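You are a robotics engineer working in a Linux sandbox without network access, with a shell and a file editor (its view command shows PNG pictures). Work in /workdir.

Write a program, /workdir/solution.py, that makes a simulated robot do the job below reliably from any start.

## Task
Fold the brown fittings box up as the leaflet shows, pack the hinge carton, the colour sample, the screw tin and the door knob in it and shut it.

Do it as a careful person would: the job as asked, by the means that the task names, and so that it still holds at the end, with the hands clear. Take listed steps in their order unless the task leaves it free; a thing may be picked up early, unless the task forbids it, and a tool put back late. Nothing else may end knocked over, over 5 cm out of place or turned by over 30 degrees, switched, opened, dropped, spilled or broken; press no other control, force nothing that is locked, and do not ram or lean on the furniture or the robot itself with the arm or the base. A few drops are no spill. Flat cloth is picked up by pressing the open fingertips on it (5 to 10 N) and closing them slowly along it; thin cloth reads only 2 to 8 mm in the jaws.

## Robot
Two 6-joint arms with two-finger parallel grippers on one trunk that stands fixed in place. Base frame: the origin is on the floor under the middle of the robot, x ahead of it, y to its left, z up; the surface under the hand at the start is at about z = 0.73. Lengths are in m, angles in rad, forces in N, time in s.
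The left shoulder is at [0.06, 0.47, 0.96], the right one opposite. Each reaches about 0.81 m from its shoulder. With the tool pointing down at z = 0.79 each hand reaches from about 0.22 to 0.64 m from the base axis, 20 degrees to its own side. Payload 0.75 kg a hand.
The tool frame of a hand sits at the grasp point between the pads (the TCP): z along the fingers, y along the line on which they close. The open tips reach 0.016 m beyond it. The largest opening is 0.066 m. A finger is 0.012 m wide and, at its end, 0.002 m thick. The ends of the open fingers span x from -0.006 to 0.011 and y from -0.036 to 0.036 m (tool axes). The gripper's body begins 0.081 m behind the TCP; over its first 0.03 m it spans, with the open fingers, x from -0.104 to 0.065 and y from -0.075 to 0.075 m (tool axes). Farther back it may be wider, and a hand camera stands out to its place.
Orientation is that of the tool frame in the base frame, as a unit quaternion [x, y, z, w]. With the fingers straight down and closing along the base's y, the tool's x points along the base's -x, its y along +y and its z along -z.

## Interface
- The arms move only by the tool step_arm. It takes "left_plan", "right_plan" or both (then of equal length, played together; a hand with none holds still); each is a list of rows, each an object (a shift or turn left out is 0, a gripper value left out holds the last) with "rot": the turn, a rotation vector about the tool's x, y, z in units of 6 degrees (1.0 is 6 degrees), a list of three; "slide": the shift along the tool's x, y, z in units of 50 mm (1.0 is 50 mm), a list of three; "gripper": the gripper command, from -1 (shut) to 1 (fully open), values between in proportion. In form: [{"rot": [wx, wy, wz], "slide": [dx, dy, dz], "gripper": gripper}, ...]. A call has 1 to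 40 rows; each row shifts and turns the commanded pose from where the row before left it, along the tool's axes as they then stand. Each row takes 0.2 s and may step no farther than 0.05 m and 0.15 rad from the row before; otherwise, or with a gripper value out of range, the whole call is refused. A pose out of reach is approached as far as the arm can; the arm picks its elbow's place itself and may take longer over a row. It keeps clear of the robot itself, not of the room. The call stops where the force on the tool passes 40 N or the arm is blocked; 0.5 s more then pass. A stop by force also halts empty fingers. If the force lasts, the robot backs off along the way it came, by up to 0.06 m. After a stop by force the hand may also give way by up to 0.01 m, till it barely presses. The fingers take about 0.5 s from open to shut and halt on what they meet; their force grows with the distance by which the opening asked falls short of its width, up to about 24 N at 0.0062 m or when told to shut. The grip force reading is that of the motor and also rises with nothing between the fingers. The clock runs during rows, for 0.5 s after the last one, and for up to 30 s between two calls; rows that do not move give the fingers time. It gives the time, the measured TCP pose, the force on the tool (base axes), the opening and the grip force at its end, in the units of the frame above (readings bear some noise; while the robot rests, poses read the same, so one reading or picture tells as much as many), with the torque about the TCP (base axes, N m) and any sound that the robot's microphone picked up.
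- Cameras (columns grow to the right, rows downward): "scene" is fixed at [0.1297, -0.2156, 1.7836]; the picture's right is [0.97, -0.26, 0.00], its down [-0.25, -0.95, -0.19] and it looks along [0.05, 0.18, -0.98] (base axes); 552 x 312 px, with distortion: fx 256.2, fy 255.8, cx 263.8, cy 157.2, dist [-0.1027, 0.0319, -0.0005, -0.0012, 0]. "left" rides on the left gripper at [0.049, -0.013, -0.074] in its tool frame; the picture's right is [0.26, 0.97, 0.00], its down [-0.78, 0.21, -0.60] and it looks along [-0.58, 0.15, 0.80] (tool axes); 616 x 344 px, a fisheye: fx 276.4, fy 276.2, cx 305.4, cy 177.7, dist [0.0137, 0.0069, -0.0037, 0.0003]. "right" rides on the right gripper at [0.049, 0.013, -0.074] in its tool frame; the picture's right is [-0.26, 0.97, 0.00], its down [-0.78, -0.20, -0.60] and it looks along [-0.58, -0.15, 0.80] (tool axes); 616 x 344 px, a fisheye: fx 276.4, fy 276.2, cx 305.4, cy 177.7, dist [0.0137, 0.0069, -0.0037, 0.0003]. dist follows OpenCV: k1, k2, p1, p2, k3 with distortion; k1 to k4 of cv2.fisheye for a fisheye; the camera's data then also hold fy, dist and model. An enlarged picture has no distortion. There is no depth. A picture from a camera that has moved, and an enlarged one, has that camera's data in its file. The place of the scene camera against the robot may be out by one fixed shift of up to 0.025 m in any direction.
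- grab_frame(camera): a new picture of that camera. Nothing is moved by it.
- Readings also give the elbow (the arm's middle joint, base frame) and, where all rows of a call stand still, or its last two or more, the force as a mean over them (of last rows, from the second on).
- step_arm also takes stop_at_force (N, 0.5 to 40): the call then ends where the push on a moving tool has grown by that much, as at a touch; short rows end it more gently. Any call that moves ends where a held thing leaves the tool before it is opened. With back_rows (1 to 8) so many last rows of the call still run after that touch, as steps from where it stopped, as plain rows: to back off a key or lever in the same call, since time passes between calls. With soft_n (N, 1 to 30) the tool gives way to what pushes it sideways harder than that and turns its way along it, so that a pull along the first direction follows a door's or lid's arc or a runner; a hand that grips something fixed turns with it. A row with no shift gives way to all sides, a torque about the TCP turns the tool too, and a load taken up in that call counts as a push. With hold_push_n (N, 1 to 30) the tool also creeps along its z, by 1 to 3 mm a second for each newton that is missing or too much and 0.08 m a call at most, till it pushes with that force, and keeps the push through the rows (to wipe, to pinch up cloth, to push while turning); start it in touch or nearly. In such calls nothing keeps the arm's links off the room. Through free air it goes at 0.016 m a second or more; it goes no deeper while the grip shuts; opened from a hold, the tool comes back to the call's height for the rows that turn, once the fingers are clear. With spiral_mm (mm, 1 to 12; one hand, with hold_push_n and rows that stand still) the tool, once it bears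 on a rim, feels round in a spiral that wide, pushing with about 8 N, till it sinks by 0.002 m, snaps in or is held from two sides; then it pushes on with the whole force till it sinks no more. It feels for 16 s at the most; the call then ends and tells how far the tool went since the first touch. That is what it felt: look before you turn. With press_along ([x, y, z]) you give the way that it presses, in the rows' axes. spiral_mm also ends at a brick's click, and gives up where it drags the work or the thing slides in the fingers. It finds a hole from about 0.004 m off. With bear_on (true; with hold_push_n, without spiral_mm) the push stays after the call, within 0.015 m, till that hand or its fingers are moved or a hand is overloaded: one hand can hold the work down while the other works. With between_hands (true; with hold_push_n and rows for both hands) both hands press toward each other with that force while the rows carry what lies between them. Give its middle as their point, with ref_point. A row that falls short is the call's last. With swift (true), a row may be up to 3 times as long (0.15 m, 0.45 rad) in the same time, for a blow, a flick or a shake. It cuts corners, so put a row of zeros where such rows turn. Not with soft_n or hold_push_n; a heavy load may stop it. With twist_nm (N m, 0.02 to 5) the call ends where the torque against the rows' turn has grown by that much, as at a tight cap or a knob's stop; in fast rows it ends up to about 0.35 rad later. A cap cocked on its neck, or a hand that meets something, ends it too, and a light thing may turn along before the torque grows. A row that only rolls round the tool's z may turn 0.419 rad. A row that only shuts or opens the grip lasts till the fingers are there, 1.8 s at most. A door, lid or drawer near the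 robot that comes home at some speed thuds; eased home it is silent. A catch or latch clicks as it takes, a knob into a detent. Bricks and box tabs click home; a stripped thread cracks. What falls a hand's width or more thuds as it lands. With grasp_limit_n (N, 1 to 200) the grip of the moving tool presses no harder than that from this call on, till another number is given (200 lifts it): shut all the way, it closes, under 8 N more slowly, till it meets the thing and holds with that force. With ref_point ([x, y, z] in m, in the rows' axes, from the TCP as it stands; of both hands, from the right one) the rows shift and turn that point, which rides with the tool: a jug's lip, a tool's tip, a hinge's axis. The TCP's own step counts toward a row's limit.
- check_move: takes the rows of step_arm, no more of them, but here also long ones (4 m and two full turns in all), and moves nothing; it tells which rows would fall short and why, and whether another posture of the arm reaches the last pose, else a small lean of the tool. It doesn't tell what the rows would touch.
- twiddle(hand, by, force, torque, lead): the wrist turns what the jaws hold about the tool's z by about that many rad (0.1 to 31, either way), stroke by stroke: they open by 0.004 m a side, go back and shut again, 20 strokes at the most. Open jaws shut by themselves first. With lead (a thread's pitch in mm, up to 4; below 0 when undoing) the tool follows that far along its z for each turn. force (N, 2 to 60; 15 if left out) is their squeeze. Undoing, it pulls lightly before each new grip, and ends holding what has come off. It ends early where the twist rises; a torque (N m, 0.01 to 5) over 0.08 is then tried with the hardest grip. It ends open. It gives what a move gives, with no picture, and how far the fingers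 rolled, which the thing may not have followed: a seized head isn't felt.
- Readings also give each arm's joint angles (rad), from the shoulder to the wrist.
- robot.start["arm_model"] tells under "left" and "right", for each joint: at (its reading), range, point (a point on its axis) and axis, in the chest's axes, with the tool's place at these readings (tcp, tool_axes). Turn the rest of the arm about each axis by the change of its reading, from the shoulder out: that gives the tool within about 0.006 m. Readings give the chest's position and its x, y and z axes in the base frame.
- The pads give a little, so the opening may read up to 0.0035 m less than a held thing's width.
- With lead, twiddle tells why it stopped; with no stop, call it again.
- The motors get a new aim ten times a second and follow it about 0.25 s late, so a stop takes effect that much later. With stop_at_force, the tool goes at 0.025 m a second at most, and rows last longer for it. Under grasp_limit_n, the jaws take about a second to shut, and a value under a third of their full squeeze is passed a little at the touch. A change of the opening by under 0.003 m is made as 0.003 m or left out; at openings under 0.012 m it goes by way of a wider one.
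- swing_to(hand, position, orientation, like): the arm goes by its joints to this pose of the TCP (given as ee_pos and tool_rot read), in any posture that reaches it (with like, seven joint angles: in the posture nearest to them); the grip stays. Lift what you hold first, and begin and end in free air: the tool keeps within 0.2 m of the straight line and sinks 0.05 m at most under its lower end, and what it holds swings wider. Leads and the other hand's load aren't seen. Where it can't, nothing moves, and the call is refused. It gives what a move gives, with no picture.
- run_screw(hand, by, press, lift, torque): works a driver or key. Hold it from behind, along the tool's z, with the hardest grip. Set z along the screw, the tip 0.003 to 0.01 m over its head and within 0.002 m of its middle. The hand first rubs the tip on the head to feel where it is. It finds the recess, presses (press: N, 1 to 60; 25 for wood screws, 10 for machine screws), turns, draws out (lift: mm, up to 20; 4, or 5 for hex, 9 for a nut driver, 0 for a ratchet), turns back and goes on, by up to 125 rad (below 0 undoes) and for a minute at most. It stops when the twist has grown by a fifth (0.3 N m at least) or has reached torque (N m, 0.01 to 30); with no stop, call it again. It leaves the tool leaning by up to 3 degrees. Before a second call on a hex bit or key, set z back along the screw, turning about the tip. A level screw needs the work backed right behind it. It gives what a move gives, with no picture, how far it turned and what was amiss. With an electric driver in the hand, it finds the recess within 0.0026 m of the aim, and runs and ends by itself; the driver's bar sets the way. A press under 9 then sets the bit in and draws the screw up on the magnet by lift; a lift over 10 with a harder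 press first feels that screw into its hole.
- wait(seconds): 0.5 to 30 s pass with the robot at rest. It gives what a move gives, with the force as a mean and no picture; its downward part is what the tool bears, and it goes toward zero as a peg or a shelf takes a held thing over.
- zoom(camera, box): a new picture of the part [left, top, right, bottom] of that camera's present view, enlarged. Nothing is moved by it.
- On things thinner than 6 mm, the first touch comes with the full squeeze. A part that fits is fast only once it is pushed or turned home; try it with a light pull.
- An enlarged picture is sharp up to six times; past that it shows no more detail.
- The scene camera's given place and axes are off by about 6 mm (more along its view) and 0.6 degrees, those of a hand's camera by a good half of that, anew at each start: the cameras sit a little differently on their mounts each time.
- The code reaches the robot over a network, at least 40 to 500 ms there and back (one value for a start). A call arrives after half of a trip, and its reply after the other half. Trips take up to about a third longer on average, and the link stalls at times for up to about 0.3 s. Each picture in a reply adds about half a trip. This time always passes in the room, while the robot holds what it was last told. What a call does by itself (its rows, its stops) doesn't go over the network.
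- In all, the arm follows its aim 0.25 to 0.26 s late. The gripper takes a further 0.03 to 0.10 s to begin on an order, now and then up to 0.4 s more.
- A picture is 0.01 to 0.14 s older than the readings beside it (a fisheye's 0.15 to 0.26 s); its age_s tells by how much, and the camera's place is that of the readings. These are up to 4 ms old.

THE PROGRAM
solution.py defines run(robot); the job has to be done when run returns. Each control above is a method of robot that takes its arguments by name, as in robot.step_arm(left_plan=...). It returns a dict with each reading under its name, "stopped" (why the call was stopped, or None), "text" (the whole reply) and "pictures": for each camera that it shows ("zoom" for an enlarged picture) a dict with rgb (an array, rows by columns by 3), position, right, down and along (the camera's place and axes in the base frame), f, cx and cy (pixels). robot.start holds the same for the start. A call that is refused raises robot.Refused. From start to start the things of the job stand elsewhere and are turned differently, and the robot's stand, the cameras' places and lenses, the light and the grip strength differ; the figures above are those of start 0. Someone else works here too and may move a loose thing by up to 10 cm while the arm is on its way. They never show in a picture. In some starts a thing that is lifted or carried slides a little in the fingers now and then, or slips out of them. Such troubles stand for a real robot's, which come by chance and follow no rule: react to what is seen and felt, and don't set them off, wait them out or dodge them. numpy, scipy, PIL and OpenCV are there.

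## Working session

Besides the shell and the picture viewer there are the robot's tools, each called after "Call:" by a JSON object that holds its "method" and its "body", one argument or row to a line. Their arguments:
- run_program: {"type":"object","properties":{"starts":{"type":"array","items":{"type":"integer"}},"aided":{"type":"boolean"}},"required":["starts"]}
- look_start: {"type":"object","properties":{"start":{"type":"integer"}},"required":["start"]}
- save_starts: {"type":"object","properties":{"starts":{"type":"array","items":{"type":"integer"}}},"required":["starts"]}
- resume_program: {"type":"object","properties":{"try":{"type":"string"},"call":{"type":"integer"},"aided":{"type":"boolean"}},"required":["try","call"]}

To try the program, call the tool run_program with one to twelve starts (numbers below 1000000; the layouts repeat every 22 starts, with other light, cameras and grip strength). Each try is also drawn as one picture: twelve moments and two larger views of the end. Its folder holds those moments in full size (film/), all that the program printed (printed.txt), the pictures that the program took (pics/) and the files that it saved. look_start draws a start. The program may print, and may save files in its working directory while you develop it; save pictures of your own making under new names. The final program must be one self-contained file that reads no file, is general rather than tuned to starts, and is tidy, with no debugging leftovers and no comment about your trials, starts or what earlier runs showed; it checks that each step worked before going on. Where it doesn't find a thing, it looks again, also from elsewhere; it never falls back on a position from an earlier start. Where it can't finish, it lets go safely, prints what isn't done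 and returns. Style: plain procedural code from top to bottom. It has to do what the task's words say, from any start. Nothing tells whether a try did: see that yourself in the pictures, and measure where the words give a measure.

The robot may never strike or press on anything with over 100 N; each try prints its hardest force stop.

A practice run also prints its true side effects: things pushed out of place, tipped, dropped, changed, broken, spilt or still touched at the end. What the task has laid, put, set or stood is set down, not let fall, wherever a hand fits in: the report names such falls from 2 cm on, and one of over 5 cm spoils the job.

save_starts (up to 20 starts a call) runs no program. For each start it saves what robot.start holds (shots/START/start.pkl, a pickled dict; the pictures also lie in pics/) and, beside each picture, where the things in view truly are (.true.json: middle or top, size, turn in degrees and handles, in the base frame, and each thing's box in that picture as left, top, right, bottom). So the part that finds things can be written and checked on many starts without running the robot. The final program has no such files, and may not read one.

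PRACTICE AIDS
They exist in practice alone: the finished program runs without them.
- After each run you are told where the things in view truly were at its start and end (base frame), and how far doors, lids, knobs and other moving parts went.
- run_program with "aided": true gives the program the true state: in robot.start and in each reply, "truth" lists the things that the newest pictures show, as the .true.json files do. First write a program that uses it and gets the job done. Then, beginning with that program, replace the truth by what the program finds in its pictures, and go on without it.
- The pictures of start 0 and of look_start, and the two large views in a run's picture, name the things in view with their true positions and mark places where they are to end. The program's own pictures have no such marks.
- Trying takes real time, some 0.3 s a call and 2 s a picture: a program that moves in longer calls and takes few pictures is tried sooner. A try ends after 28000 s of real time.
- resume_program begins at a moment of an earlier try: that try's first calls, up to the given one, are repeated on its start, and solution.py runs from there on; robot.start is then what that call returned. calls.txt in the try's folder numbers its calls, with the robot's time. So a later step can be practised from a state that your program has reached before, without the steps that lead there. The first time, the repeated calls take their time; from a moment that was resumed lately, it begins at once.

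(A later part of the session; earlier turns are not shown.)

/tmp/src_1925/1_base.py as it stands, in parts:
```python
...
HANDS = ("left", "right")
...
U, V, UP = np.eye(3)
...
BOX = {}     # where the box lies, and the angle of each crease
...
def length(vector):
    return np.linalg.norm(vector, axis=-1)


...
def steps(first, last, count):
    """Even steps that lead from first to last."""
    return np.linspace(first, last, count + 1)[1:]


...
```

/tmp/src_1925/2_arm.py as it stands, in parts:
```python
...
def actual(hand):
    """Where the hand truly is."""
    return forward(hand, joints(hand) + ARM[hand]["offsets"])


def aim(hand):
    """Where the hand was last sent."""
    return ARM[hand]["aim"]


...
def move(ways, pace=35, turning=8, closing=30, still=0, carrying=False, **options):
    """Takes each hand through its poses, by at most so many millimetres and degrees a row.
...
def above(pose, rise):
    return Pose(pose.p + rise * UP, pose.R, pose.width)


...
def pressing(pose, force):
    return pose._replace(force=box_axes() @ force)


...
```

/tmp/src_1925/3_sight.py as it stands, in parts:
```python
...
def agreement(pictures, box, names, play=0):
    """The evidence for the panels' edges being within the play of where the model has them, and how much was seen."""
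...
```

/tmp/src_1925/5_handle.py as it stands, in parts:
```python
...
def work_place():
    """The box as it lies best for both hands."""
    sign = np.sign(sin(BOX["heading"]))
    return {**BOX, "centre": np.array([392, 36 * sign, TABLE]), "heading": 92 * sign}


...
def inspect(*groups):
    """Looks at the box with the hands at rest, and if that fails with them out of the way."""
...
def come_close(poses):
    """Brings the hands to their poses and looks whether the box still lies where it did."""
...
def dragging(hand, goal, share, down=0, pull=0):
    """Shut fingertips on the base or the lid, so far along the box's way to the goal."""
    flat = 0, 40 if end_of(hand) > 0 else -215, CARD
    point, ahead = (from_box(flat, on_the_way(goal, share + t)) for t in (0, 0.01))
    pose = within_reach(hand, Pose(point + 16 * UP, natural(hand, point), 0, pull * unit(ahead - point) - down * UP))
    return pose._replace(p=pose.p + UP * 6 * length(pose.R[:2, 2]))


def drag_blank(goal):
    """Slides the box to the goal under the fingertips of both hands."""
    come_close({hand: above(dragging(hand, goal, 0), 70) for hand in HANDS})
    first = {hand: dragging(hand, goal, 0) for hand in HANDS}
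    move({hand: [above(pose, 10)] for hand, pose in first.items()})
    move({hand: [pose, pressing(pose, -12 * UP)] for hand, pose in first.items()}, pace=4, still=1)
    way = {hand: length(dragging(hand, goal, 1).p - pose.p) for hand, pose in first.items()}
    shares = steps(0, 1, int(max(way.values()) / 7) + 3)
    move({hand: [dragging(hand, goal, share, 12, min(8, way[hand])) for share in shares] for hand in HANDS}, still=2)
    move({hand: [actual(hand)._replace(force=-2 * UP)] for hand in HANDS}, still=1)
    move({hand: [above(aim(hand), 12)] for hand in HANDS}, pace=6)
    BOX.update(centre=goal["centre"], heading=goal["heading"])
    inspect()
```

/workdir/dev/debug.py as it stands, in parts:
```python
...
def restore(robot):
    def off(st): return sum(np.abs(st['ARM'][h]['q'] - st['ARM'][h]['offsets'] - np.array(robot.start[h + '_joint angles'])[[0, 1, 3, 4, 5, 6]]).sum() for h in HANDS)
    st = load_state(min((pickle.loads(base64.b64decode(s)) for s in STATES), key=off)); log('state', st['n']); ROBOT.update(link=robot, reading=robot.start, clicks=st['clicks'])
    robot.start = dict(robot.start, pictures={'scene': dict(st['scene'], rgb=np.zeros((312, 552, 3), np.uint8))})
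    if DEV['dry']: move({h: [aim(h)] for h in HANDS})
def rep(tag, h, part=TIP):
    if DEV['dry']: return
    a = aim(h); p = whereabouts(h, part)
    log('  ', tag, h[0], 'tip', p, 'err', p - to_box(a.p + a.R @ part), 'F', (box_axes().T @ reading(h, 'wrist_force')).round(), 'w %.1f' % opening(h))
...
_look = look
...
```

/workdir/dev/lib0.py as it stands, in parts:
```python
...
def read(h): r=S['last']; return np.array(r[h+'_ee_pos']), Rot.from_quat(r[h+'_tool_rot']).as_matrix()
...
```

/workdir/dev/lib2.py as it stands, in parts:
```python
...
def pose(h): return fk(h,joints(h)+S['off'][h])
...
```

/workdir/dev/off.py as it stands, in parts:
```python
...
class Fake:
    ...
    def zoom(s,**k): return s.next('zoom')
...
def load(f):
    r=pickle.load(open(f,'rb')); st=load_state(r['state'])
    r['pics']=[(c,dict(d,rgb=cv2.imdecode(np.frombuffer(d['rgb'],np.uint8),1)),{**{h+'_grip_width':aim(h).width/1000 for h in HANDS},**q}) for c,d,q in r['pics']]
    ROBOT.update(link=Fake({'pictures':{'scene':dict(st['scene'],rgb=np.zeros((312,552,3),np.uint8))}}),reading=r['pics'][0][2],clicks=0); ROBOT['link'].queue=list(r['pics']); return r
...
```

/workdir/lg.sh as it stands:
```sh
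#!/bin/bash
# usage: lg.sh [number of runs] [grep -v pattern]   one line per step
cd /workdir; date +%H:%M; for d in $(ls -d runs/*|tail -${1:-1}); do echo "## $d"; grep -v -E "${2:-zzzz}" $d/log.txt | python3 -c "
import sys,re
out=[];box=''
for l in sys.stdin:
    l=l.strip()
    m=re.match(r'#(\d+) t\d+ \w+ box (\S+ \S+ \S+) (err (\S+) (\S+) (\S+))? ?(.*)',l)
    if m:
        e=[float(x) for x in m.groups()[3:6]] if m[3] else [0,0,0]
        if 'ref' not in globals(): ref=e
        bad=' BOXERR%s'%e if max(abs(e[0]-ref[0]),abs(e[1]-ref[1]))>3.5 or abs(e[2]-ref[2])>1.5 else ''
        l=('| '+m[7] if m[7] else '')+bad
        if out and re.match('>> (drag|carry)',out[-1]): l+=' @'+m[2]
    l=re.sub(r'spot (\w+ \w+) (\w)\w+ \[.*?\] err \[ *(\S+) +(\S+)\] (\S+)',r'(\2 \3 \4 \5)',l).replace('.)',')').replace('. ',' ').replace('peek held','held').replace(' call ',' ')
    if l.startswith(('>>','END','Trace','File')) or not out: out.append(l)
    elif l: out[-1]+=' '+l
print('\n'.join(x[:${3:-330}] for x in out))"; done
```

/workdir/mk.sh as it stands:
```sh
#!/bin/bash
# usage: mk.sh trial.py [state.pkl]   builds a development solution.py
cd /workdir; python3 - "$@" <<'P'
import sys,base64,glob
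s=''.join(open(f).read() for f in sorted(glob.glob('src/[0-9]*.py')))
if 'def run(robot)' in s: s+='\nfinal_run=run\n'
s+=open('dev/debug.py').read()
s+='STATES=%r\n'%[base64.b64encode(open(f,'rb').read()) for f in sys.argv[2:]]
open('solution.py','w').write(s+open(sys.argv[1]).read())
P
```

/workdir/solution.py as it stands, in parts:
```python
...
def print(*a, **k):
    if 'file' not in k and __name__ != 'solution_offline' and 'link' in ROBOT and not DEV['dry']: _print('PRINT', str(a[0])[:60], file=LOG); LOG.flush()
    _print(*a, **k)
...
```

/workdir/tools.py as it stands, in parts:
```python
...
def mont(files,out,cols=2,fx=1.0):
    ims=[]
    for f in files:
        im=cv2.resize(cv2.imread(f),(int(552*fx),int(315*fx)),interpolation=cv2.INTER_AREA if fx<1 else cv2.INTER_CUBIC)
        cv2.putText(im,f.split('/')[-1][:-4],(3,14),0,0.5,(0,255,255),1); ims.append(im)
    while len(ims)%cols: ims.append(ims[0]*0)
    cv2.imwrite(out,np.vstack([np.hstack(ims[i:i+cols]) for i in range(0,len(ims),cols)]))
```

View /workdir/view/a.png

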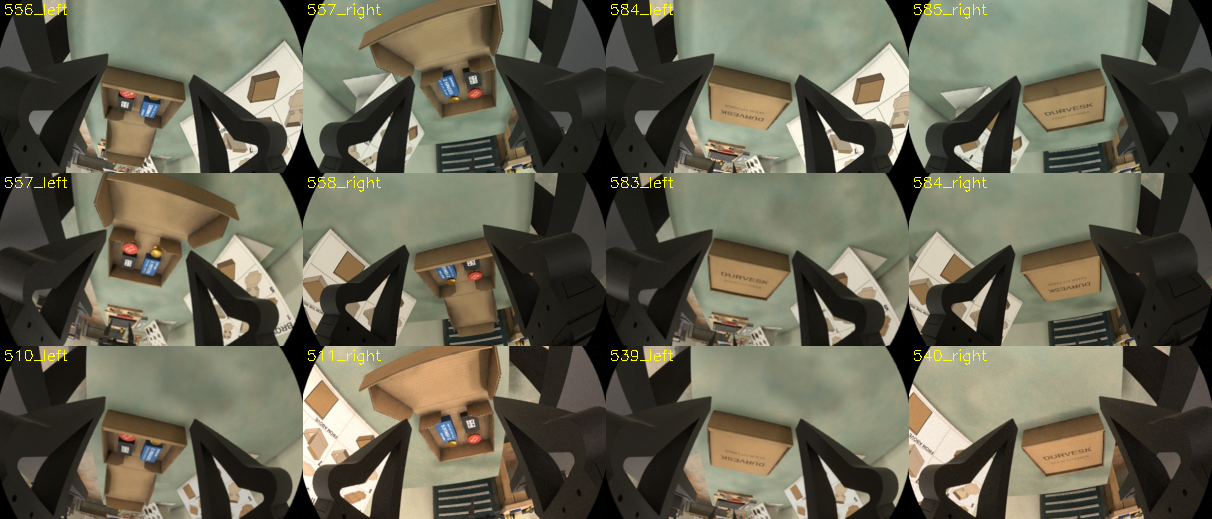

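Call:
{"method": "run_program", "body": {
  "starts": [157],
  "aided": true
}}

```text
start 157: the program ran to its end; ended at 1149 s after 590 calls; force stops 0; side effects: none; picture: runs/091_start157/film.png
truly, at the start (base frame, m): brown fittings box middle [0.47, 0.04, 0.731], turned 168.0 degrees; hinge carton middle [0.51, -0.357, 0.741], turned 154.0 degrees; brown fittings box inside top [0.469, 0.038, 0.733], turned 168.0 degrees; colour sample middle [0.391, -0.453, 0.739], turned -120.0 degrees; screw tin middle [0.437, 0.325, 0.74], turned -175.0 degrees; door knob middle [0.539, 0.379, 0.741], turned -131.0 degrees; brown fittings box lid middle [0.423, -0.175, 0.731], turned to 0.0 degrees (shut 90.0, open 0.0); brown fittings box back wall middle [0.446, -0.07, 0.731], turned to -0.0 degrees (shut 90.0, open 0.0); brown fittings box right lid wing middle [0.318, -0.155, 0.731], turned to 0.0 degrees (shut 90.0, open 0.0); brown fittings box right back ear middle [0.331, -0.045, 0.731], turned to 0.0 degrees (shut 90.0, open 0.0); brown fittings box right side middle [0.355, 0.065, 0.731], turned to 0.0 degrees (shut 90.0, open 0.0); brown fittings box left lid wing middle [0.526, -0.201, 0.731], turned to 0.0 degrees (shut 90.0, open 0.0); brown fittings box lid flap middle [0.401, -0.275, 0.731], turned to 0.0 degrees (shut 90.0, open 0.0); brown fittings box right front ear middle [0.38, 0.175, 0.731], turned to -0.0 degrees (shut 90.0, open 0.0); brown fittings box left back ear middle [0.56, -0.095, 0.731], turned to 0.0 degrees (shut 90.0, open 0.0); brown fittings box front wall middle [0.494, 0.149, 0.731], turned to -0.0 degrees (shut 90.0, open 0.0)
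truly, at the end (base frame, m): brown fittings box middle [0.398, 0.058, 0.731], turned 180.0 degrees; brown fittings box inside top [0.398, 0.056, 0.733], turned 180.0 degrees; brown fittings box wall top middle [0.398, 0.141, 0.783], turned to 86.6 degrees (shut 90.0, open 0.0); brown fittings box back wall middle [0.398, -0.03, 0.757], turned to 87.6 degrees (shut 90.0, open 0.0); brown fittings box front wall middle [0.398, 0.144, 0.757], turned to 89.4 degrees (shut 90.0, open 0.0); brown fittings box inner wall middle [0.398, 0.137, 0.758], turned to 92.6 degrees (shut 90.0, open 0.0); brown fittings box right back ear middle [0.335, -0.026, 0.757], turned to 89.5 degrees (shut 90.0, open 0.0); brown fittings box lid flap middle [0.398, 0.133, 0.757], turned to 86.0 degrees (shut 90.0, open 0.0); brown fittings box lid middle [0.398, 0.05, 0.781], turned to 93.8 degrees (shut 90.0, open 0.0); brown fittings box right lid wing middle [0.312, 0.053, 0.761], turned to 92.4 degrees (shut 90.0, open 0.0); brown fittings box right side middle [0.307, 0.058, 0.757], turned to 89.9 degrees (shut 90.0, open 0.0); brown fittings box left lid wing middle [0.485, 0.053, 0.761], turned to 91.4 degrees (shut 90.0, open 0.0); brown fittings box left side middle [0.49, 0.057, 0.757], turned to 89.9 degrees (shut 90.0, open 0.0); leaflet middle [0.822, -0.137, 0.863], turned -104.0 degrees
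truly, parts that move: brown fittings box lid turns from 90 (shut) to 0 (open) degrees: 0 at the start, -9.1 to 93.8 on the way, 93.8 at the end; brown fittings box back wall turns from 90 (shut) to 0 (open) degrees: -0 at the start, -0.8 to 90.5 on the way, 87.6 at the end; brown fittings box right lid wing turns from 90 (shut) to 0 (open) degrees: 0 at the start, -0.1 to 159.2 on the way, 92.4 at the end; brown fittings box right back ear turns from 90 (shut) to 0 (open) degrees: 0 at the start, -45.6 to 150.3 on the way, 89.5 at the end; brown fittings box right side turns from 90 (shut) to 0 (open) degrees: 0 at the start, 0 to 151 on the way, 89.9 at the end; brown fittings box left lid wing turns from 90 (shut) to 0 (open) degrees: 0 at the start, 0 to 153.4 on the way, 91.4 at the end; brown fittings box lid flap turns from 90 (shut) to 0 (open) degrees: 0 at the start, -26.4 to 114.3 on the way, 86 at the end; brown fittings box right front ear turns from 90 (shut) to 0 (open) degrees: -0 at the start, -45.7 to 150.4 on the way, 89.6 at the end
```

```bash
cd /workdir; cp /tmp/clean_090.py solution.py; python3 - <<'P'
import glob,sys
sys.path.insert(0,'/workdir')
from tools import *
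d='/workdir/runs/090_start157'
z=sorted(glob.glob(d+'/pics/*zoom.png'),key=lambda s:int(s.split('/')[-1].split('_')[0]))
print(len(z))
mont(z[10:],'/workdir/view/a.png',10,0.28)
P
./lg.sh 1 | cut -c1-200
```

```text
69
20:07
## runs/091_start157
(s -6 -3 0) (s -9 -4 0) (s -8 -2 -1) (s -8 1 0)
>> park_hingecarton 36 t63 (r -7 -2 -1) (r -8 -2 -1) (r -6 -1 -1)
>> park_screwtin 59 t100 (l -6 -2 0) (l -6 -3 0) (l -7 -4 0)
>> drag_blank 77 t126  @462 37 77.6  @417 38 83.8
>> drag_blank 90 t146  @417 37 83.8  @414 38 85.9
>> drag_blank 103 t164  @413 38 85.9  @411 38 86.7
>> drag_blank 116 t182  @410 38 86.8  @410 38 87.1
>> fold_side_-1 129 t200 | ns=18(19.7) | nbe=0(-24.2) ns=110(89.7) nfe=0(-24.2) | nbe=-28(-24.2) nfe=-32(-24.2)
>> drag_blank 164 t262 | ns=107(89.7) nfe=-32(-24.2) @410 38 87.0 | ns=108(89.6) nfe=-31(-24.2) @409 38 87.6
>> fold_side_1 177 t281 | ns=108(89.6) nfe=-30(-24.2) | ns=107(89.6) nfe=-29(-24.2) fs=16(16.3) | ns=106(89.6) nfe=-30(-24.2) fbe=0(-22.3) ffe=0(-22.3) fs=91(89.5) | nfe=-29(-24.2)
>> fold_ear_1_1 215 t346 | ns=106(89.6) nfe=-29(-24.2) | ns=106(89.5) nfe=-30(-24.2) ffe=84(88.4)
>> fold_ear_-1_1 233 t385 | ns=106(89.5) | ns=107(90.1) nfe=104(89.6)
>> fold_ear_1_-1 250 t428 | ns=106(90.1) nfe=104(89.6) | ns=106(90.0) nfe=104(89.6) fbe=91(89.8)
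>> fold_ear_-1_-1 268 t467 | ns=106(90.0) nfe=104(89.6) | nbe=100(89.5) ns=106(90.4) nfe=104(89.5)
>> raise_front 286 t510 | nbe=101(89.5) ns=107(90.4) nfe=104(89.5) | nbe=101(89.5) ns=106(89.7) nfe=103(89.5) fw=47(44.3)
>> bend_wall_top 305 t547 | nbe=101(89.5) ns=106(89.7) nfe=103(89.5) | nbe=102(89.5) ns=105(89.7) nfe=103(89.5) fw=33(38.1) wt=43(32.4)
>> roll_front_over 324 t585 | nbe=102(89.5) ns=104(89.7) nfe=102(89.5) fw=34(38.1) wt=41(32.4) | nbe=102(89.5) nfe=102(89.6) fw=90(89.6) iw=108(102.4) wt=72(76.6)
>> carry_box 345 t627 | nbe=102(89.5) ns=104(89.9) nfe=102(89.6) iw=108(102.4) wt=72(76.6) @403 41 88.8 | nbe=102(89.3) ns=104(89.9) nfe=102(89.6) iw=108(101.1) wt=72(78.0) @393 35 91.6
>> press_tabs_home 361 t651 | iw=108(101.1) wt=72(78.0) !! 370 ['heard: click, click'] | fw=90(89.4)
>> raise_back 375 t669 | lid=0(-0.6) bw=33(33.0)
>> fold_wing_1 394 t716  BOXERR[-7.8, 2.0, -0.3] | lid=0(-9.1) fw=85(84.5) flap=-2(-9.0) | bw=32(33.3) fw=92(91.7) flap=-2(-9.0)
>> fold_wing_-1 422 t799 | flap=-2(-9.0) | flap=-2(-9.0) | lid=0(-5.9) nw=101(86.6) flap=-11(-11.7) | bw=31(31.5) nw=94(92.8)
>> fold_flap 450 t877 | bw=32(31.9) flap=64(61.7)
>> pack_hingecarton 468 t926 (r -5 -2 -1) (r -5 -1 0)
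>> pack_hingecarton 472 t934 (r -6 -2 0) (r -7 -2 0) (r -7.4 -3.3 -1)
>> pack_coloursample 497 t978 (r -7 -3 0) (r -8 -3 0) (r -7.1 -0.3 0)
>> pack_screwtin 520 t1019 (l -7 -4 0) (l -8 -3 0) (l -7.3 -4.7 0)
>> pack_doorknob 543 t1053 (l -8 -3 0) (l -8 -2 0) (l -6.9 -4.6 0)
>> shut_lid 564 t1087 | lid=57(56.1) bw=90(90.5) | lid=92(93.8) bw=85(87.6) flap=73(86.0)
END t1148 calls 590 cpu 38
```

View /workdir/view/a.png

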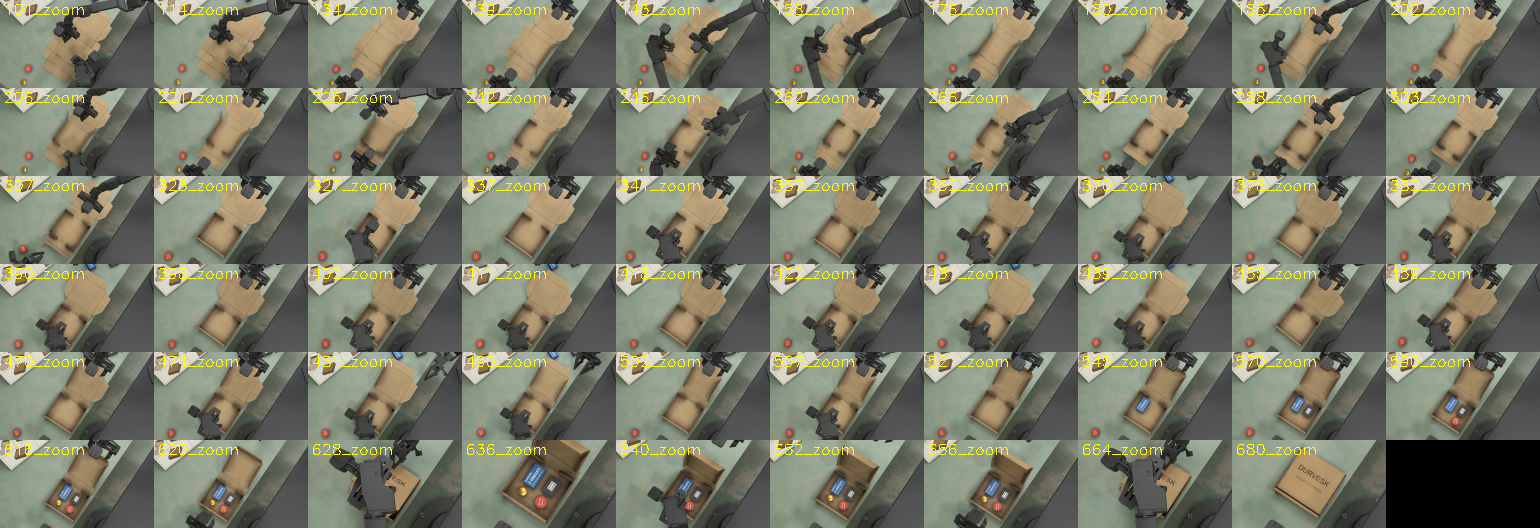

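```bash
cd /workdir; cat /tmp/q6.py; cat dev/off.py; sed -n 275,312p src/3_sight.py; ls runs/091_start157/rec_* | sed -n 28,50p | xargs -n1 basename | tr '\n' ' '; python3 - <<'P'
import glob,sys
sys.path.insert(0,'/workdir')
from tools import *
d='/workdir/runs/091_start157'
z=sorted(glob.glob(d+'/pics/*.png'),key=lambda s:int(s.split('/')[-1].split('_')[0]))
z=[x for x in z if 95<int(x.split('/')[-1].split('_')[0])<150]
print(len(z))
mont(z[:12],'/workdir/view/a.png',3,0.75)
P
```

```text
import sys; sys.path.insert(0,'/workdir/dev'); from off import *
ims=[]
for f in sorted(glob.glob('/workdir/runs/%s/rec_*_look.pkl'%sys.argv[1])):
    n=pickle.load(open(f,'rb'))['state']['n']
    if int(sys.argv[2])<=n<=int(sys.argv[3]):
        r=load(f); ps=pictures(r); print(f,n,len(ps)); ims+=[drawn(p,None,0.85) for p in ps[:3]]
sheet(ims,3)
"""offline helpers"""
import sys,os,pickle,json,glob; os.chdir('/tmp'); sys.path[:0]=['/workdir']
import builtins, solution as m; from solution import *; print=builtins.print
class Fake:
    def __init__(s,start): s.start=start; s.queue=[]
    def next(s,key):
        c,d,r=s.queue.pop(0); ROBOT['reading']=r; return dict(r,pictures={key:d},text='')
    def zoom(s,**k): return s.next('zoom')
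    def grab_frame(s,camera): return s.next(camera)
def shot(k):
    s=pickle.load(open(f'/workdir/shots/{k}/start.pkl','rb')); s['truth']=json.load(open(f'/workdir/shots/{k}/pics/000_scene.true.json'))['things']; DEV['truth'].clear(); note(s); return s
def load(f):
    r=pickle.load(open(f,'rb')); st=load_state(r['state'])
    r['pics']=[(c,dict(d,rgb=cv2.imdecode(np.frombuffer(d['rgb'],np.uint8),1)),{**{h+'_grip_width':aim(h).width/1000 for h in HANDS},**q}) for c,d,q in r['pics']]
    ROBOT.update(link=Fake({'pictures':{'scene':dict(st['scene'],rgb=np.zeros((312,552,3),np.uint8))}}),reading=r['pics'][0][2],clicks=0); ROBOT['link'].queue=list(r['pics']); return r
def pictures(r):
    out=[]
    for c,d,q in r['pics']: ROBOT['reading']=q; out.append(m._as_picture(c,d))
    return out
def drawn(p,box=None,fx=1.0):
    im=cv2.resize(np.clip(p['colour'],0,255).astype(np.uint8)[:,:,::-1],None,fx=fx,fy=fx,interpolation=cv2.INTER_CUBIC)
    if box:
        e=visible_edges(p,box,NAMES)
        if len(e['point']):
            s,b,h=edge_strength(p,e,1)
            for (x,y),fr,st,hi in zip(e['pixel'],e['free'],s.max(1),h.any(1)):
                cv2.circle(im,(int((x+.5)*fx),int((y+.5)*fx)),1,(160,160,160) if hi else (0,0,255) if st<0.35 else (0,255,0) if fr else (255,255,0),-1)
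    return im
def sheet(ims,cols,out='/workdir/view/a.png'):
    H,W=max(i.shape[0] for i in ims),max(i.shape[1] for i in ims); ims=[cv2.copyMakeBorder(i,0,H-i.shape[0],0,W-i.shape[1],0) for i in ims]
    while len(ims)%cols: ims.append(ims[0]*0)
    cv2.imwrite(out,np.vstack([np.hstack(ims[i:i+cols]) for i in range(0,len(ims),cols)]))
        box.update(centre=box["centre"] + (*change[:2], 0), heading=box["heading"] + change[2])
        box["angles"] = {**box["angles"], **{name: box["angles"][name] + c for name, c in zip(creases, change[3:])}}
        for picture, shift in zip(pictures, change[shared:].reshape(-1, 6)):
            picture.update(position=picture["position"] + shift[:3], axes=rotation(shift[3:]) @ picture["axes"])
    return information


def search_box(picture, box, radius, turns):
    """The box laid where its outline best covers what is brown, within a radius and at one of the turns."""
    cell, size = 4, 380
    grid = plane_grid(box["centre"], radius + size, cell)
    pixels = project(picture, grid)
    brown = sampled(picture["brown"], pixels)
    clear = (sampled(picture["dark"], pixels, 1) < 0.3) & ~behind_robot(picture, grid)
    if clear.sum() < 500:
        return dict(box)
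    card = np.clip((brown - np.percentile(brown[clear], 25)) / 0.05 - 1.8, -1, 1).astype(np.float32) * clear
    near = length(grid - box["centre"]) <= radius
    best, found = -np.inf, None
    for heading in box["heading"] + np.array(turns):
        mask = shadow_mask(picture, outlines({**box, "heading": heading}), box["centre"], size, cell)
        ring = grown(mask, 25 / cell) - mask
        score = np.where(near, mean_under(card, mask) - mean_under(card, ring), -np.inf)
        if score.max() > best:
            best, found = score.max(), {**box, "heading": heading, "centre": grid.reshape(-1, 3)[score.argmax()]}
    return found


def learn_colours(picture, box):
    """Notes how brown the flat blank and the table round it are to this camera."""
    grid = plane_grid(box["centre"], 380, 4)
    pixels = project(picture, grid)
    brown = sampled(picture["brown"], pixels)
    clear = (sampled(picture["dark"], pixels, 1) < 0.3) & ~behind_robot(picture, grid)
    mask = shadow_mask(picture, outlines(box), box["centre"], 380, 4)
    card, table = brown[clear & (mask > 0)], brown[clear & (grown(mask, 10) > mask)]
    if min(len(card), len(table)) < 100 or np.median(card) - np.median(table) < 0.06:
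        raise RuntimeError("the flat box is not to be seen")
rec_028_look.pkl rec_029_look.pkl rec_030_look.pkl rec_031_look.pkl rec_032_look.pkl rec_033_look.pkl rec_034_look.pkl rec_035_look.pkl rec_036_look.pkl rec_037_look.pkl rec_038_look.pkl rec_039_look.pkl rec_040_look.pkl rec_041_look.pkl rec_042_look.pkl rec_043_look.pkl rec_044_look.pkl rec_045_look.pkl rec_046_look.pkl rec_047_look.pkl rec_048_look.pkl rec_049_look.pkl rec_050_look.pkl 21
```

View /workdir/view/a.png

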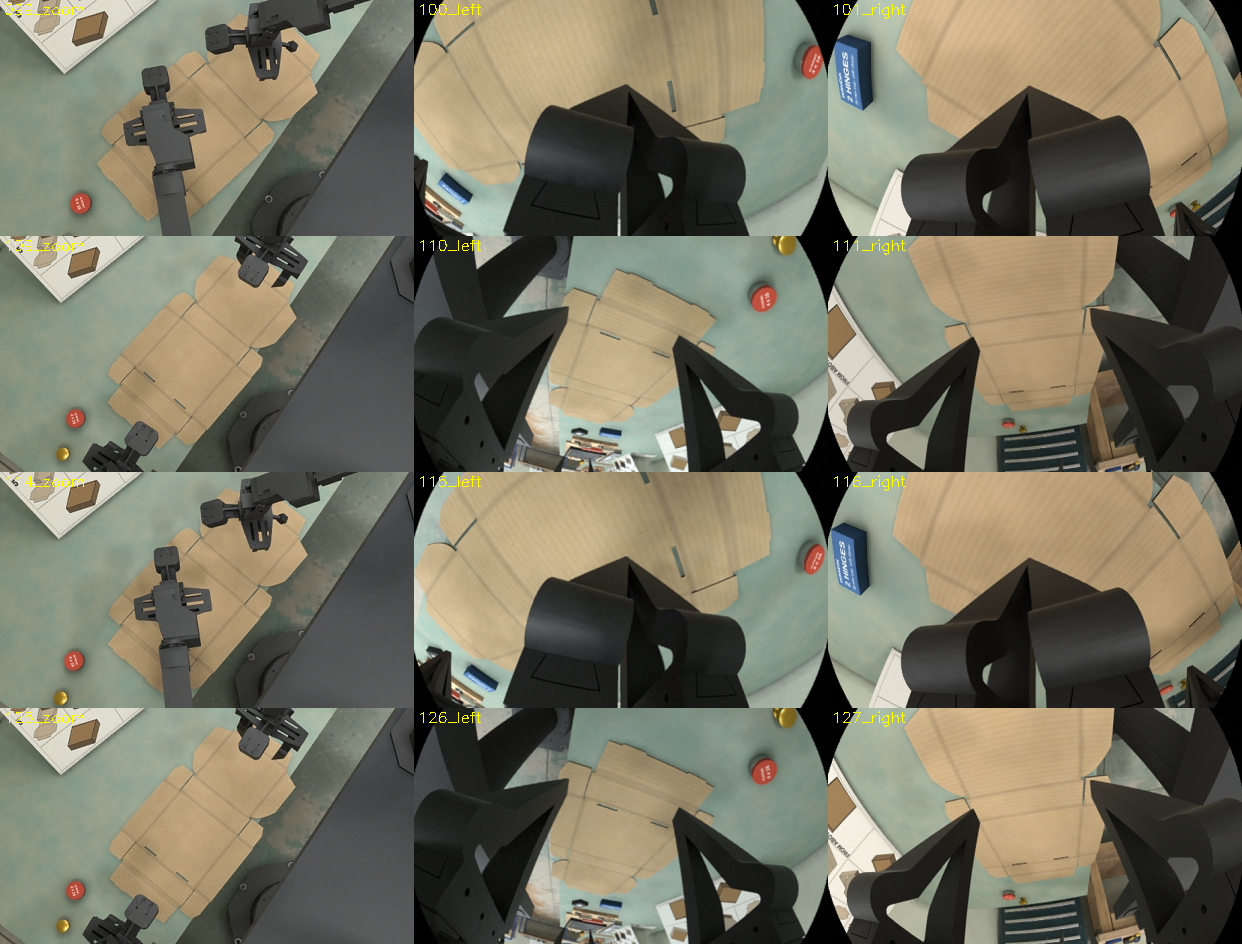

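```bash
cd /workdir; cat > dev/t10.py <<'P'
def trial(robot):
    restore(robot)
    goal = work_place()
    for down, pull in ((12, 8), (12, 14), (18, 14)):
        come_close({hand: above(dragging(hand, goal, 0), 70) for hand in HANDS})
        first = {hand: dragging(hand, goal, 0) for hand in HANDS}
        move({hand: [above(pose, 10)] for hand, pose in first.items()})
        move({hand: [pose, pressing(pose, -down * UP)] for hand, pose in first.items()}, pace=4, still=1)
        for h in HANDS: rep('down', h)
        way = {hand: length(dragging(hand, goal, 1).p - pose.p) for hand, pose in first.items()}
        shares = steps(0, 1, int(max(way.values()) / 7) + 3)
        for part in (shares[:len(shares) // 2], shares[len(shares) // 2:]):
            move({hand: [dragging(hand, goal, share, down, min(pull, way[hand])) for share in part] for hand in HANDS}, still=2)
            for h in HANDS: rep('drag', h)
        move({hand: [actual(hand)._replace(force=-2 * UP)] for hand in HANDS}, still=1)
        move({hand: [above(aim(hand), 12)] for hand in HANDS}, pace=6)
        BOX.update(centre=goal["centre"], heading=goal["heading"])
        inspect()
P
./mk.sh dev/t10.py runs/091_start157/state_90.pkl; for d in runs/087_*; do echo $d $(grep -A3 '>> drag' $d/log.txt | grep -o 'box [0-9]* [-0-9]* [-0-9.]*' | head -8| tr '\n' '|'); done
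```

```text
runs/087_start121 box 312 -29 89.1|box 395 39 88.6|
runs/087_start126 box 447 45 89.4|box 397 36 90.6|box 398 36 89.2|box 390 35 90.2|box 390 34 90.2|
runs/087_start129 box 437 96 95.4|box 401 38 91.1|
runs/087_start131 box 425 -127 281.2|box 404 -43 -87.4|box 406 -43 -86.3|box 398 -34 -90.6|
runs/087_start132 box 366 105 80.1|box 396 40 87.7|
runs/087_start133 box 418 -146 263.5|box 402 -41 -91.0|
runs/087_start134 box 397 148 68.2|box 402 43 85.9|box 402 43 85.9|box 398 38 89.9|
runs/087_start135 box 462 36 77.6|box 410 39 85.0|box 409 38 85.0|box 401 35 89.6|
runs/087_start136 box 418 49 94.1|box 391 35 92.1|
runs/087_start137 box 458 -12 100.0|box 393 35 94.0|
runs/087_start138 box 468 -13 283.1|box 406 -40 -86.1|box 406 -40 -85.9|box 399 -35 -90.3|
runs/087_start139 box 413 -50 72.8|box 400 36 86.8|box 400 37 86.7|box 396 37 91.2|
```

Call:
{"method": "resume_program", "body": {
  "try": "091_start157",
  "call": 90,
  "aided": true
}}

```text
start 157: the program ran to its end; ended at 203 s after 42 calls; force stops 0; side effects: none; picture: runs/092_start157/film.png
truly, at the start (base frame, m): brown fittings box middle [0.47, 0.04, 0.731], turned 168.0 degrees; hinge carton middle [0.51, -0.357, 0.741], turned 154.0 degrees; brown fittings box inside top [0.469, 0.038, 0.733], turned 168.0 degrees; colour sample middle [0.391, -0.453, 0.739], turned -120.0 degrees; screw tin middle [0.437, 0.325, 0.74], turned -175.0 degrees; door knob middle [0.539, 0.379, 0.741], turned -131.0 degrees; brown fittings box lid middle [0.423, -0.175, 0.731], turned to 0.0 degrees (shut 90.0, open 0.0); brown fittings box back wall middle [0.446, -0.07, 0.731], turned to -0.0 degrees (shut 90.0, open 0.0); brown fittings box right lid wing middle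 [0.318, -0.155, 0.731], turned to 0.0 degrees (shut 90.0, open 0.0); brown fittings box right back ear middle [0.331, -0.045, 0.731], turned to 0.0 degrees (shut 90.0, open 0.0); brown fittings box right side middle [0.355, 0.065, 0.731], turned to 0.0 degrees (shut 90.0, open 0.0); brown fittings box left lid wing middle [0.526, -0.201, 0.731], turned to 0.0 degrees (shut 90.0, open 0.0); brown fittings box lid flap middle [0.401, -0.275, 0.731], turned to 0.0 degrees (shut 90.0, open 0.0); brown fittings box right front ear middle [0.38, 0.175, 0.731], turned to -0.0 degrees (shut 90.0, open 0.0); brown fittings box left back ear middle [0.56, -0.095, 0.731], turned to 0.0 degrees (shut 90.0, open 0.0); brown fittings box front wall middle [0.494, 0.149, 0.731], turned to -0.0 degrees (shut 90.0, open 0.0)
truly, at the end (base frame, m): brown fittings box middle [0.415, 0.039, 0.732], turned 177.0 degrees; hinge carton middle [0.509, -0.374, 0.741], turned -179.0 degrees; brown fittings box inside top [0.415, 0.038, 0.733], turned 177.0 degrees; colour sample middle [0.391, -0.453, 0.739], turned -120.0 degrees; screw tin middle [0.566, 0.296, 0.74], turned 145.0 degrees; door knob middle [0.539, 0.379, 0.741], turned -131.0 degrees; brown fittings box lid middle [0.405, -0.18, 0.731], turned to 0.0 degrees (shut 90.0, open 0.0); brown fittings box lid flap middle [0.401, -0.282, 0.732], turned to 0.0 degrees (shut 90.0, open 0.0); brown fittings box inner wall middle [0.423, 0.209, 0.732], turned to -0.0 degrees (shut 90.0, open 0.0); brown fittings box right lid wing middle [0.298, -0.178, 0.732], turned to 0.1 degrees (shut 90.0, open 0.0); brown fittings box wall top middle [0.422, 0.18, 0.732], turned to -0.0 degrees (shut 90.0, open 0.0); brown fittings box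 left lid wing middle [0.512, -0.188, 0.732], turned to 0.1 degrees (shut 90.0, open 0.0); brown fittings box back wall middle [0.41, -0.073, 0.732], turned to -0.0 degrees (shut 90.0, open 0.0); brown fittings box front wall middle [0.42, 0.152, 0.732], turned to 0.1 degrees (shut 90.0, open 0.0); brown fittings box right front ear middle [0.304, 0.157, 0.732], turned to 0.0 degrees (shut 90.0, open 0.0); brown fittings box right back ear middle [0.293, -0.067, 0.732], turned to 0.0 degrees (shut 90.0, open 0.0)
truly, parts that move: brown fittings box lid turns from 90 (shut) to 0 (open) degrees: 0 at the start, 0 to 0 on the way, 0 at the end; brown fittings box back wall turns from 90 (shut) to 0 (open) degrees: -0 at the start, -0 to -0 on the way, -0 at the end; brown fittings box right lid wing turns from 90 (shut) to 0 (open) degrees: 0 at the start, 0 to 0.1 on the way, 0.1 at the end; brown fittings box right back ear turns from 90 (shut) to 0 (open) degrees: 0 at the start, 0 to 0 on the way, 0 at the end; brown fittings box right side turns from 90 (shut) to 0 (open) degrees: 0 at the start, 0 to 0 on the way, 0 at the end; brown fittings box left lid wing turns from 90 (shut) to 0 (open) degrees: 0 at the start, 0 to 0.1 on the way, 0.1 at the end; brown fittings box lid flap turns from 90 (shut) to 0 (open) degrees: 0 at the start, 0 to 0 on the way, 0 at the end; brown fittings box right front ear turns from 90 (shut) to 0 (open) degrees: -0 at the start, -0 to -0 on the way, 0 at the end
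```

```bash
cd /workdir; cat $(ls -d runs/*|tail -1)/log.txt
```

```text
state 90
#94 t150 look box 417 38 83.8 err -7.3 -2.1 -0.2 
   down l tip [-1.2 40.6  3.5] err [-1.2  0.6  0.9] F [-5.  4. 11.] w 0.0
   down r tip [  -3.1 -215.4    2.1] err [-3.1 -0.4 -0.5] F [-4. -3. 16.] w 0.0
   drag l tip [-15.1  36.7   3.6] err [-2.2 -1.3  1. ] F [ 5.  4. 14.] w 0.0
   drag r tip [  -0.1 -217.4    1.9] err [-2.8 -0.9 -0.7] F [-8.  1. 15.] w 0.0
   drag l tip [-31.4  35.5   3.6] err [-1.3  0.4  1. ] F [ 4.  3. 14.] w 0.0
   drag r tip [   2.1 -215.9    2.7] err [-4.2  1.4  0.1] F [-9. -2. 14.] w 0.0
#104 t164 look box 413 38 86.1 err -7.0 -2.4 0.1 
#108 t169 look box 412 38 86.1 err -7.6 -2.2 0.1 
   down l tip [-2.2 38.8  3.5] err [-2.2 -1.2  0.9] F [ 3. -4. 13.] w 0.0
   down r tip [  -2.7 -214.6    2.4] err [-2.7  0.4 -0.2] F [-2. -2. 10.] w 0.0
   drag l tip [-22.7  32.2   3.6] err [-10.5  -6.1   1. ] F [11. -1. 18.] w 0.0
   drag r tip [  -2.3 -215.     2.7] err [-3.3  1.3  0.1] F [-3.  0. 11.] w 0.0
   drag l tip [-36.9  29.    3.2] err [-12.5  -7.6   0.6] F [ 8.  1. 17.] w 0.0
   drag r tip [  -2.3 -215.3    2.7] err [-4.3  1.8  0.1] F [-7. -2. 11.] w 0.0
#118 t183 look box 409 37 87.1 err -6.9 -3.1 0.1 
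#122 t188 look box 408 37 87.1 err -7.5 -2.8 0.1 
   down l tip [-2.7 40.6  2.8] err [-2.7  0.6  0.2] F [ 2. -2. 20.] w 0.0
   down r tip [   0.  -214.3    1.8] err [ 0.   0.7 -0.8] F [ 3.  3. 18.] w 0.0
   drag l tip [-14.1  38.    3.6] err [-6.1 -1.2  1. ] F [13.  1. 24.] w 0.0
   drag r tip [   0.5 -214.2    2.7] err [-0.3  1.5  0.1] F [-1.  2. 16.] w 0.0
   drag l tip [-28.2  35.3   3.7] err [-8.3 -2.5  1.1] F [12.  0. 23.] w 0.0
   drag r tip [   0.1 -214.     2.2] err [-2.   2.2 -0.4] F [-3.  0. 17.] w 0.0
#132 t202 look box 408 37 87.3 err -6.7 -2.2 0.3 
END t202 calls 132 cpu 2
```

```bash
cd /workdir; python3 - <<'P'
s=open('src/5_handle.py').read()
old=s[s.index('def drag_blank(goal):'):]
new='''def drag_blank(goal):
    """Slides the box to the goal under the fingertips of both hands. The one with the longer way presses harder."""
    come_close({hand: above(dragging(hand, goal, 0), 70) for hand in HANDS})
    first = {hand: dragging(hand, goal, 0) for hand in HANDS}
    way = {hand: length(dragging(hand, goal, 1).p - pose.p) + 1 for hand, pose in first.items()}
    down = {hand: 4 + 10 * way[hand] / max(way.values()) for hand in HANDS}
    move({hand: [above(pose, 10)] for hand, pose in first.items()})
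    move({hand: [pose, pressing(pose, -down[hand] * UP)] for hand, pose in first.items()}, pace=4, still=1)
    shares = steps(0, 1, int(max(way.values()) / 7) + 3)
    move({hand: [dragging(hand, goal, share, down[hand], min(0.6 * down[hand], way[hand])) for share in shares]
          for hand in HANDS}, still=2)
    move({hand: [actual(hand)._replace(force=-2 * UP)] for hand in HANDS}, still=1)
    move({hand: [above(aim(hand), 12)] for hand in HANDS}, pace=6)
    BOX.update(centre=goal["centre"], heading=goal["heading"])
    inspect()


'''
open('src/5_handle.py','w').write(s.replace(old,new))
P
cat > dev/t10.py <<'P'
def trial(robot):
    restore(robot)
    for _ in range(3): drag_blank(work_place())
P
./mk.sh dev/t10.py runs/091_start157/state_90.pkl runs/091_start157/state_77.pkl
```

```text
(no output)
```

Call:
{"method": "resume_program", "body": {
  "try": "091_start157",
  "call": 90
}}

```text
start 157: the program ran to its end; ended at 200 s after 39 calls; force stops 0; side effects: none; picture: runs/093_start157/film.png
truly, at the start (base frame, m): brown fittings box middle [0.47, 0.04, 0.731], turned 168.0 degrees; hinge carton middle [0.51, -0.357, 0.741], turned 154.0 degrees; brown fittings box inside top [0.469, 0.038, 0.733], turned 168.0 degrees; colour sample middle [0.391, -0.453, 0.739], turned -120.0 degrees; screw tin middle [0.437, 0.325, 0.74], turned -175.0 degrees; door knob middle [0.539, 0.379, 0.741], turned -131.0 degrees; brown fittings box lid middle [0.423, -0.175, 0.731], turned to 0.0 degrees (shut 90.0, open 0.0); brown fittings box back wall middle [0.446, -0.07, 0.731], turned to -0.0 degrees (shut 90.0, open 0.0); brown fittings box right lid wing middle [0.318, -0.155, 0.731], turned to 0.0 degrees (shut 90.0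, open 0.0); brown fittings box right back ear middle [0.331, -0.045, 0.731], turned to 0.0 degrees (shut 90.0, open 0.0); brown fittings box right side middle [0.355, 0.065, 0.731], turned to 0.0 degrees (shut 90.0, open 0.0); brown fittings box left lid wing middle [0.526, -0.201, 0.731], turned to 0.0 degrees (shut 90.0, open 0.0); brown fittings box lid flap middle [0.401, -0.275, 0.731], turned to 0.0 degrees (shut 90.0, open 0.0); brown fittings box right front ear middle [0.38, 0.175, 0.731], turned to -0.0 degrees (shut 90.0, open 0.0); brown fittings box left back ear middle [0.56, -0.095, 0.731], turned to 0.0 degrees (shut 90.0, open 0.0); brown fittings box front wall middle [0.494, 0.149, 0.731], turned to -0.0 degrees (shut 90.0, open 0.0)
truly, at the end (base frame, m): brown fittings box middle [0.404, 0.038, 0.732], turned -180.0 degrees; hinge carton middle [0.509, -0.374, 0.741], turned -179.0 degrees; brown fittings box inside top [0.404, 0.036, 0.733], turned -180.0 degrees; colour sample middle [0.391, -0.453, 0.739], turned -120.0 degrees; screw tin middle [0.566, 0.296, 0.74], turned 145.0 degrees; door knob middle [0.539, 0.379, 0.741], turned -131.0 degrees; brown fittings box lid middle [0.405, -0.181, 0.731], turned to 0.0 degrees (shut 90.0, open 0.0); brown fittings box inner wall middle [0.404, 0.208, 0.732], turned to -0.0 degrees (shut 90.0, open 0.0); brown fittings box lid flap middle [0.405, -0.284, 0.732], turned to 0.0 degrees (shut 90.0, open 0.0); brown fittings box right lid wing middle [0.298, -0.185, 0.732], turned to 0.1 degrees (shut 90.0, open 0.0); brown fittings box wall top middle [0.404, 0.179, 0.732], turned to -0.0 degrees (shut 90.0, open 0.0); brown fittings box left lid wing middle [0.512, -0.184, 0.732], turned to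 0.1 degrees (shut 90.0, open 0.0); brown fittings box back wall middle [0.405, -0.074, 0.732], turned to -0.0 degrees (shut 90.0, open 0.0); brown fittings box front wall middle [0.404, 0.15, 0.732], turned to 0.0 degrees (shut 90.0, open 0.0); brown fittings box right front ear middle [0.287, 0.15, 0.732], turned to 0.0 degrees (shut 90.0, open 0.0); brown fittings box right back ear middle [0.288, -0.074, 0.732], turned to 0.0 degrees (shut 90.0, open 0.0)
truly, parts that move: brown fittings box lid turns from 90 (shut) to 0 (open) degrees: 0 at the start, 0 to 0 on the way, 0 at the end; brown fittings box back wall turns from 90 (shut) to 0 (open) degrees: -0 at the start, -0 to -0 on the way, -0 at the end; brown fittings box right lid wing turns from 90 (shut) to 0 (open) degrees: 0 at the start, 0 to 0.1 on the way, 0.1 at the end; brown fittings box right back ear turns from 90 (shut) to 0 (open) degrees: 0 at the start, 0 to 0 on the way, 0 at the end; brown fittings box right side turns from 90 (shut) to 0 (open) degrees: 0 at the start, 0 to 0 on the way, 0 at the end; brown fittings box left lid wing turns from 90 (shut) to 0 (open) degrees: 0 at the start, 0 to 0.1 on the way, 0.1 at the end; brown fittings box lid flap turns from 90 (shut) to 0 (open) degrees: 0 at the start, 0 to 0 on the way, 0 at the end; brown fittings box right front ear turns from 90 (shut) to 0 (open) degrees: -0 at the start, -0 to -0 on the way, 0 at the end
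```

```bash
cd /workdir; cat $(ls -d runs/*|tail -1)/log.txt
```

```text
state 90
>> drag_blank call 90 t146
#94 t150 look box 416 38 83.8 err -7.7 -2.4 -0.2 
#103 t164 look box 411 39 87.0 err -13.4 -1.1 3.0 
>> drag_blank call 103 t164
#107 t168 look box 409 39 87.0 err -14.7 -1.1 3.0 
#116 t181 look box 408 38 87.8 err -15.8 -1.9 3.8 
>> drag_blank call 116 t181
#120 t186 look box 407 38 87.9 err -16.5 -1.5 3.9 
#129 t199 look box 397 35 90.0 err -26.6 -4.7 6.0 
END t199 calls 129 cpu 2
```

```bash
cd /workdir; cat > /tmp/q7.py <<'P'
import sys; sys.path.insert(0,'/workdir/dev'); from off import *
_m=m.matches; R=[]
def mm(p,b,n):
    e,s=agreement(p,b,n); R.append((e,s)); return _m(p,b,n)
m.matches=mm
for d in sorted(glob.glob('/workdir/runs/'+sys.argv[1])):
    out=[]
    for f in sorted(glob.glob(d+'/rec_*_look.pkl')):
        r=load(f); R.clear()
        hands=[c for c,_,_ in r['pics'] if c!='scene']
        try: m._look(*r['groups'],hands=hands); ok=''
        except Exception as e: ok='F'
        out.append((min(e/max(s,1) for e,s in R),'%d:%s%s%s'%(r['state']['n'],'/'.join('%.2f(%d)'%(e/max(s,1),s) for e,s in R),ok,''.join(h[0] for h in hands))))
    print(d[-12:],'med %.2f'%np.median([o[0] for o in out]),*[o[1] for o in sorted(out)[:int(sys.argv[2])]])
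P
python3 /tmp/q7.py '091*' 12; python3 /tmp/q7.py '087*' 3
```

```text
091_start157 med 0.44 165:0.23(365)/0.22(366)lr 178:0.30(286)/0.31(290)lr 208:0.38(325)/0.34(410)lr 174:0.34(453)/0.34(454)lr 234:0.34(283)/0.36(286)lr 216:0.36(338)/0.36(338)lr 321:0.36(423)/0.42(484)lr 302:0.40(395)/0.36(518)lr 251:0.37(292)/0.38(292)lr 212:0.38(323)/0.40(453)lr 403:0.41(167)/0.39(332)r 157:0.52(278)/0.39(442)lr
087_start121 med 0.49 148:0.32(286)/0.33(285)lr 166:0.34(245)/0.39(239)lr 113:0.36(245)/0.34(243)lr
087_start126 med 0.46 424:0.18(133)/-0.33(122)Fr 389:0.36(116)/0.30(247)r 442:0.30(134)/0.31(144)r
087_start129 med 0.47 303:0.37(346)/0.36(376)r 231:0.38(376)/0.48(423)lr 332:0.42(268)/0.40(304)r
087_start131 med 0.51 127:0.42(116)/0.31(163)r 290:0.37(493)/0.39(510)lr 240:0.43(373)/0.48(373)lr
087_start132 med 0.51 261:0.40(360)/0.51(400)lr 376:0.41(240)/0.47(276)r 105:0.44(89)/0.46(135)l
087_start133 med 0.51 400:0.31(192)/0.38(255)l 360:0.34(247)/0.35(268)l 270:0.52(365)/0.38(505)lr
087_start134 med 0.48 226:0.47(235)/0.31(384)lr 340:0.33(208)/0.31(230)r 313:0.35(244)/0.34(312)r
087_start135 med 0.48 322:0.38(336)/0.39(383)r 232:0.48(421)/0.40(598)lr 83:0.41(254)/0.41(255)lr
087_start136 med 0.47 364:0.40(387)/0.44(439)r 95:0.40(274)/0.40(274)lr 128:0.41(364)/0.41(365)lr
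087_start137 med 0.48 323:0.38(311)/0.39(344)r 350:0.39(256)/0.42(305)r 237:0.39(409)/0.47(468)lr
087_start138 med 0.51 377:0.41(314)/0.46(368)l 349:0.41(368)/0.42(401)l 341:0.51(226)/0.42(423)l
087_start139 med 0.48 150:0.30(281)/0.30(281)lr 183:0.33(312)/0.33(315)lr 199:0.35(290)/0.35(288)lr
```

```bash
cd /workdir; python3 - <<'P'
import glob,sys
sys.path.insert(0,'/workdir')
from tools import *
d='/workdir/runs/090_start157'
z=sorted(glob.glob(d+'/pics/*.png'),key=lambda s:int(s.split('/')[-1].split('_')[0]))
n=lambda x:int(x.split('/')[-1].split('_')[0])
print([x.split('/')[-1][:-4] for x in z if 355<n(x)<445])
z=[x for x in z if n(x) in (357,359,370,371,378,380,390,391,411,412,628,629,630,636,637,638)]
mont(z,'/workdir/view/a.png',4,0.6)
P
```

```text
['357_zoom', '358_left', '359_right', '362_zoom', '363_left', '364_right', '370_zoom', '371_right', '378_zoom', '379_left', '380_right', '382_zoom', '383_left', '384_right', '390_zoom', '391_right', '398_zoom', '399_left', '400_right', '402_zoom', '403_left', '404_right', '411_zoom', '412_right', '418_zoom', '419_left', '420_right', '422_zoom', '423_left', '424_right', '431_zoom', '432_right', '439_zoom', '440_right']
```

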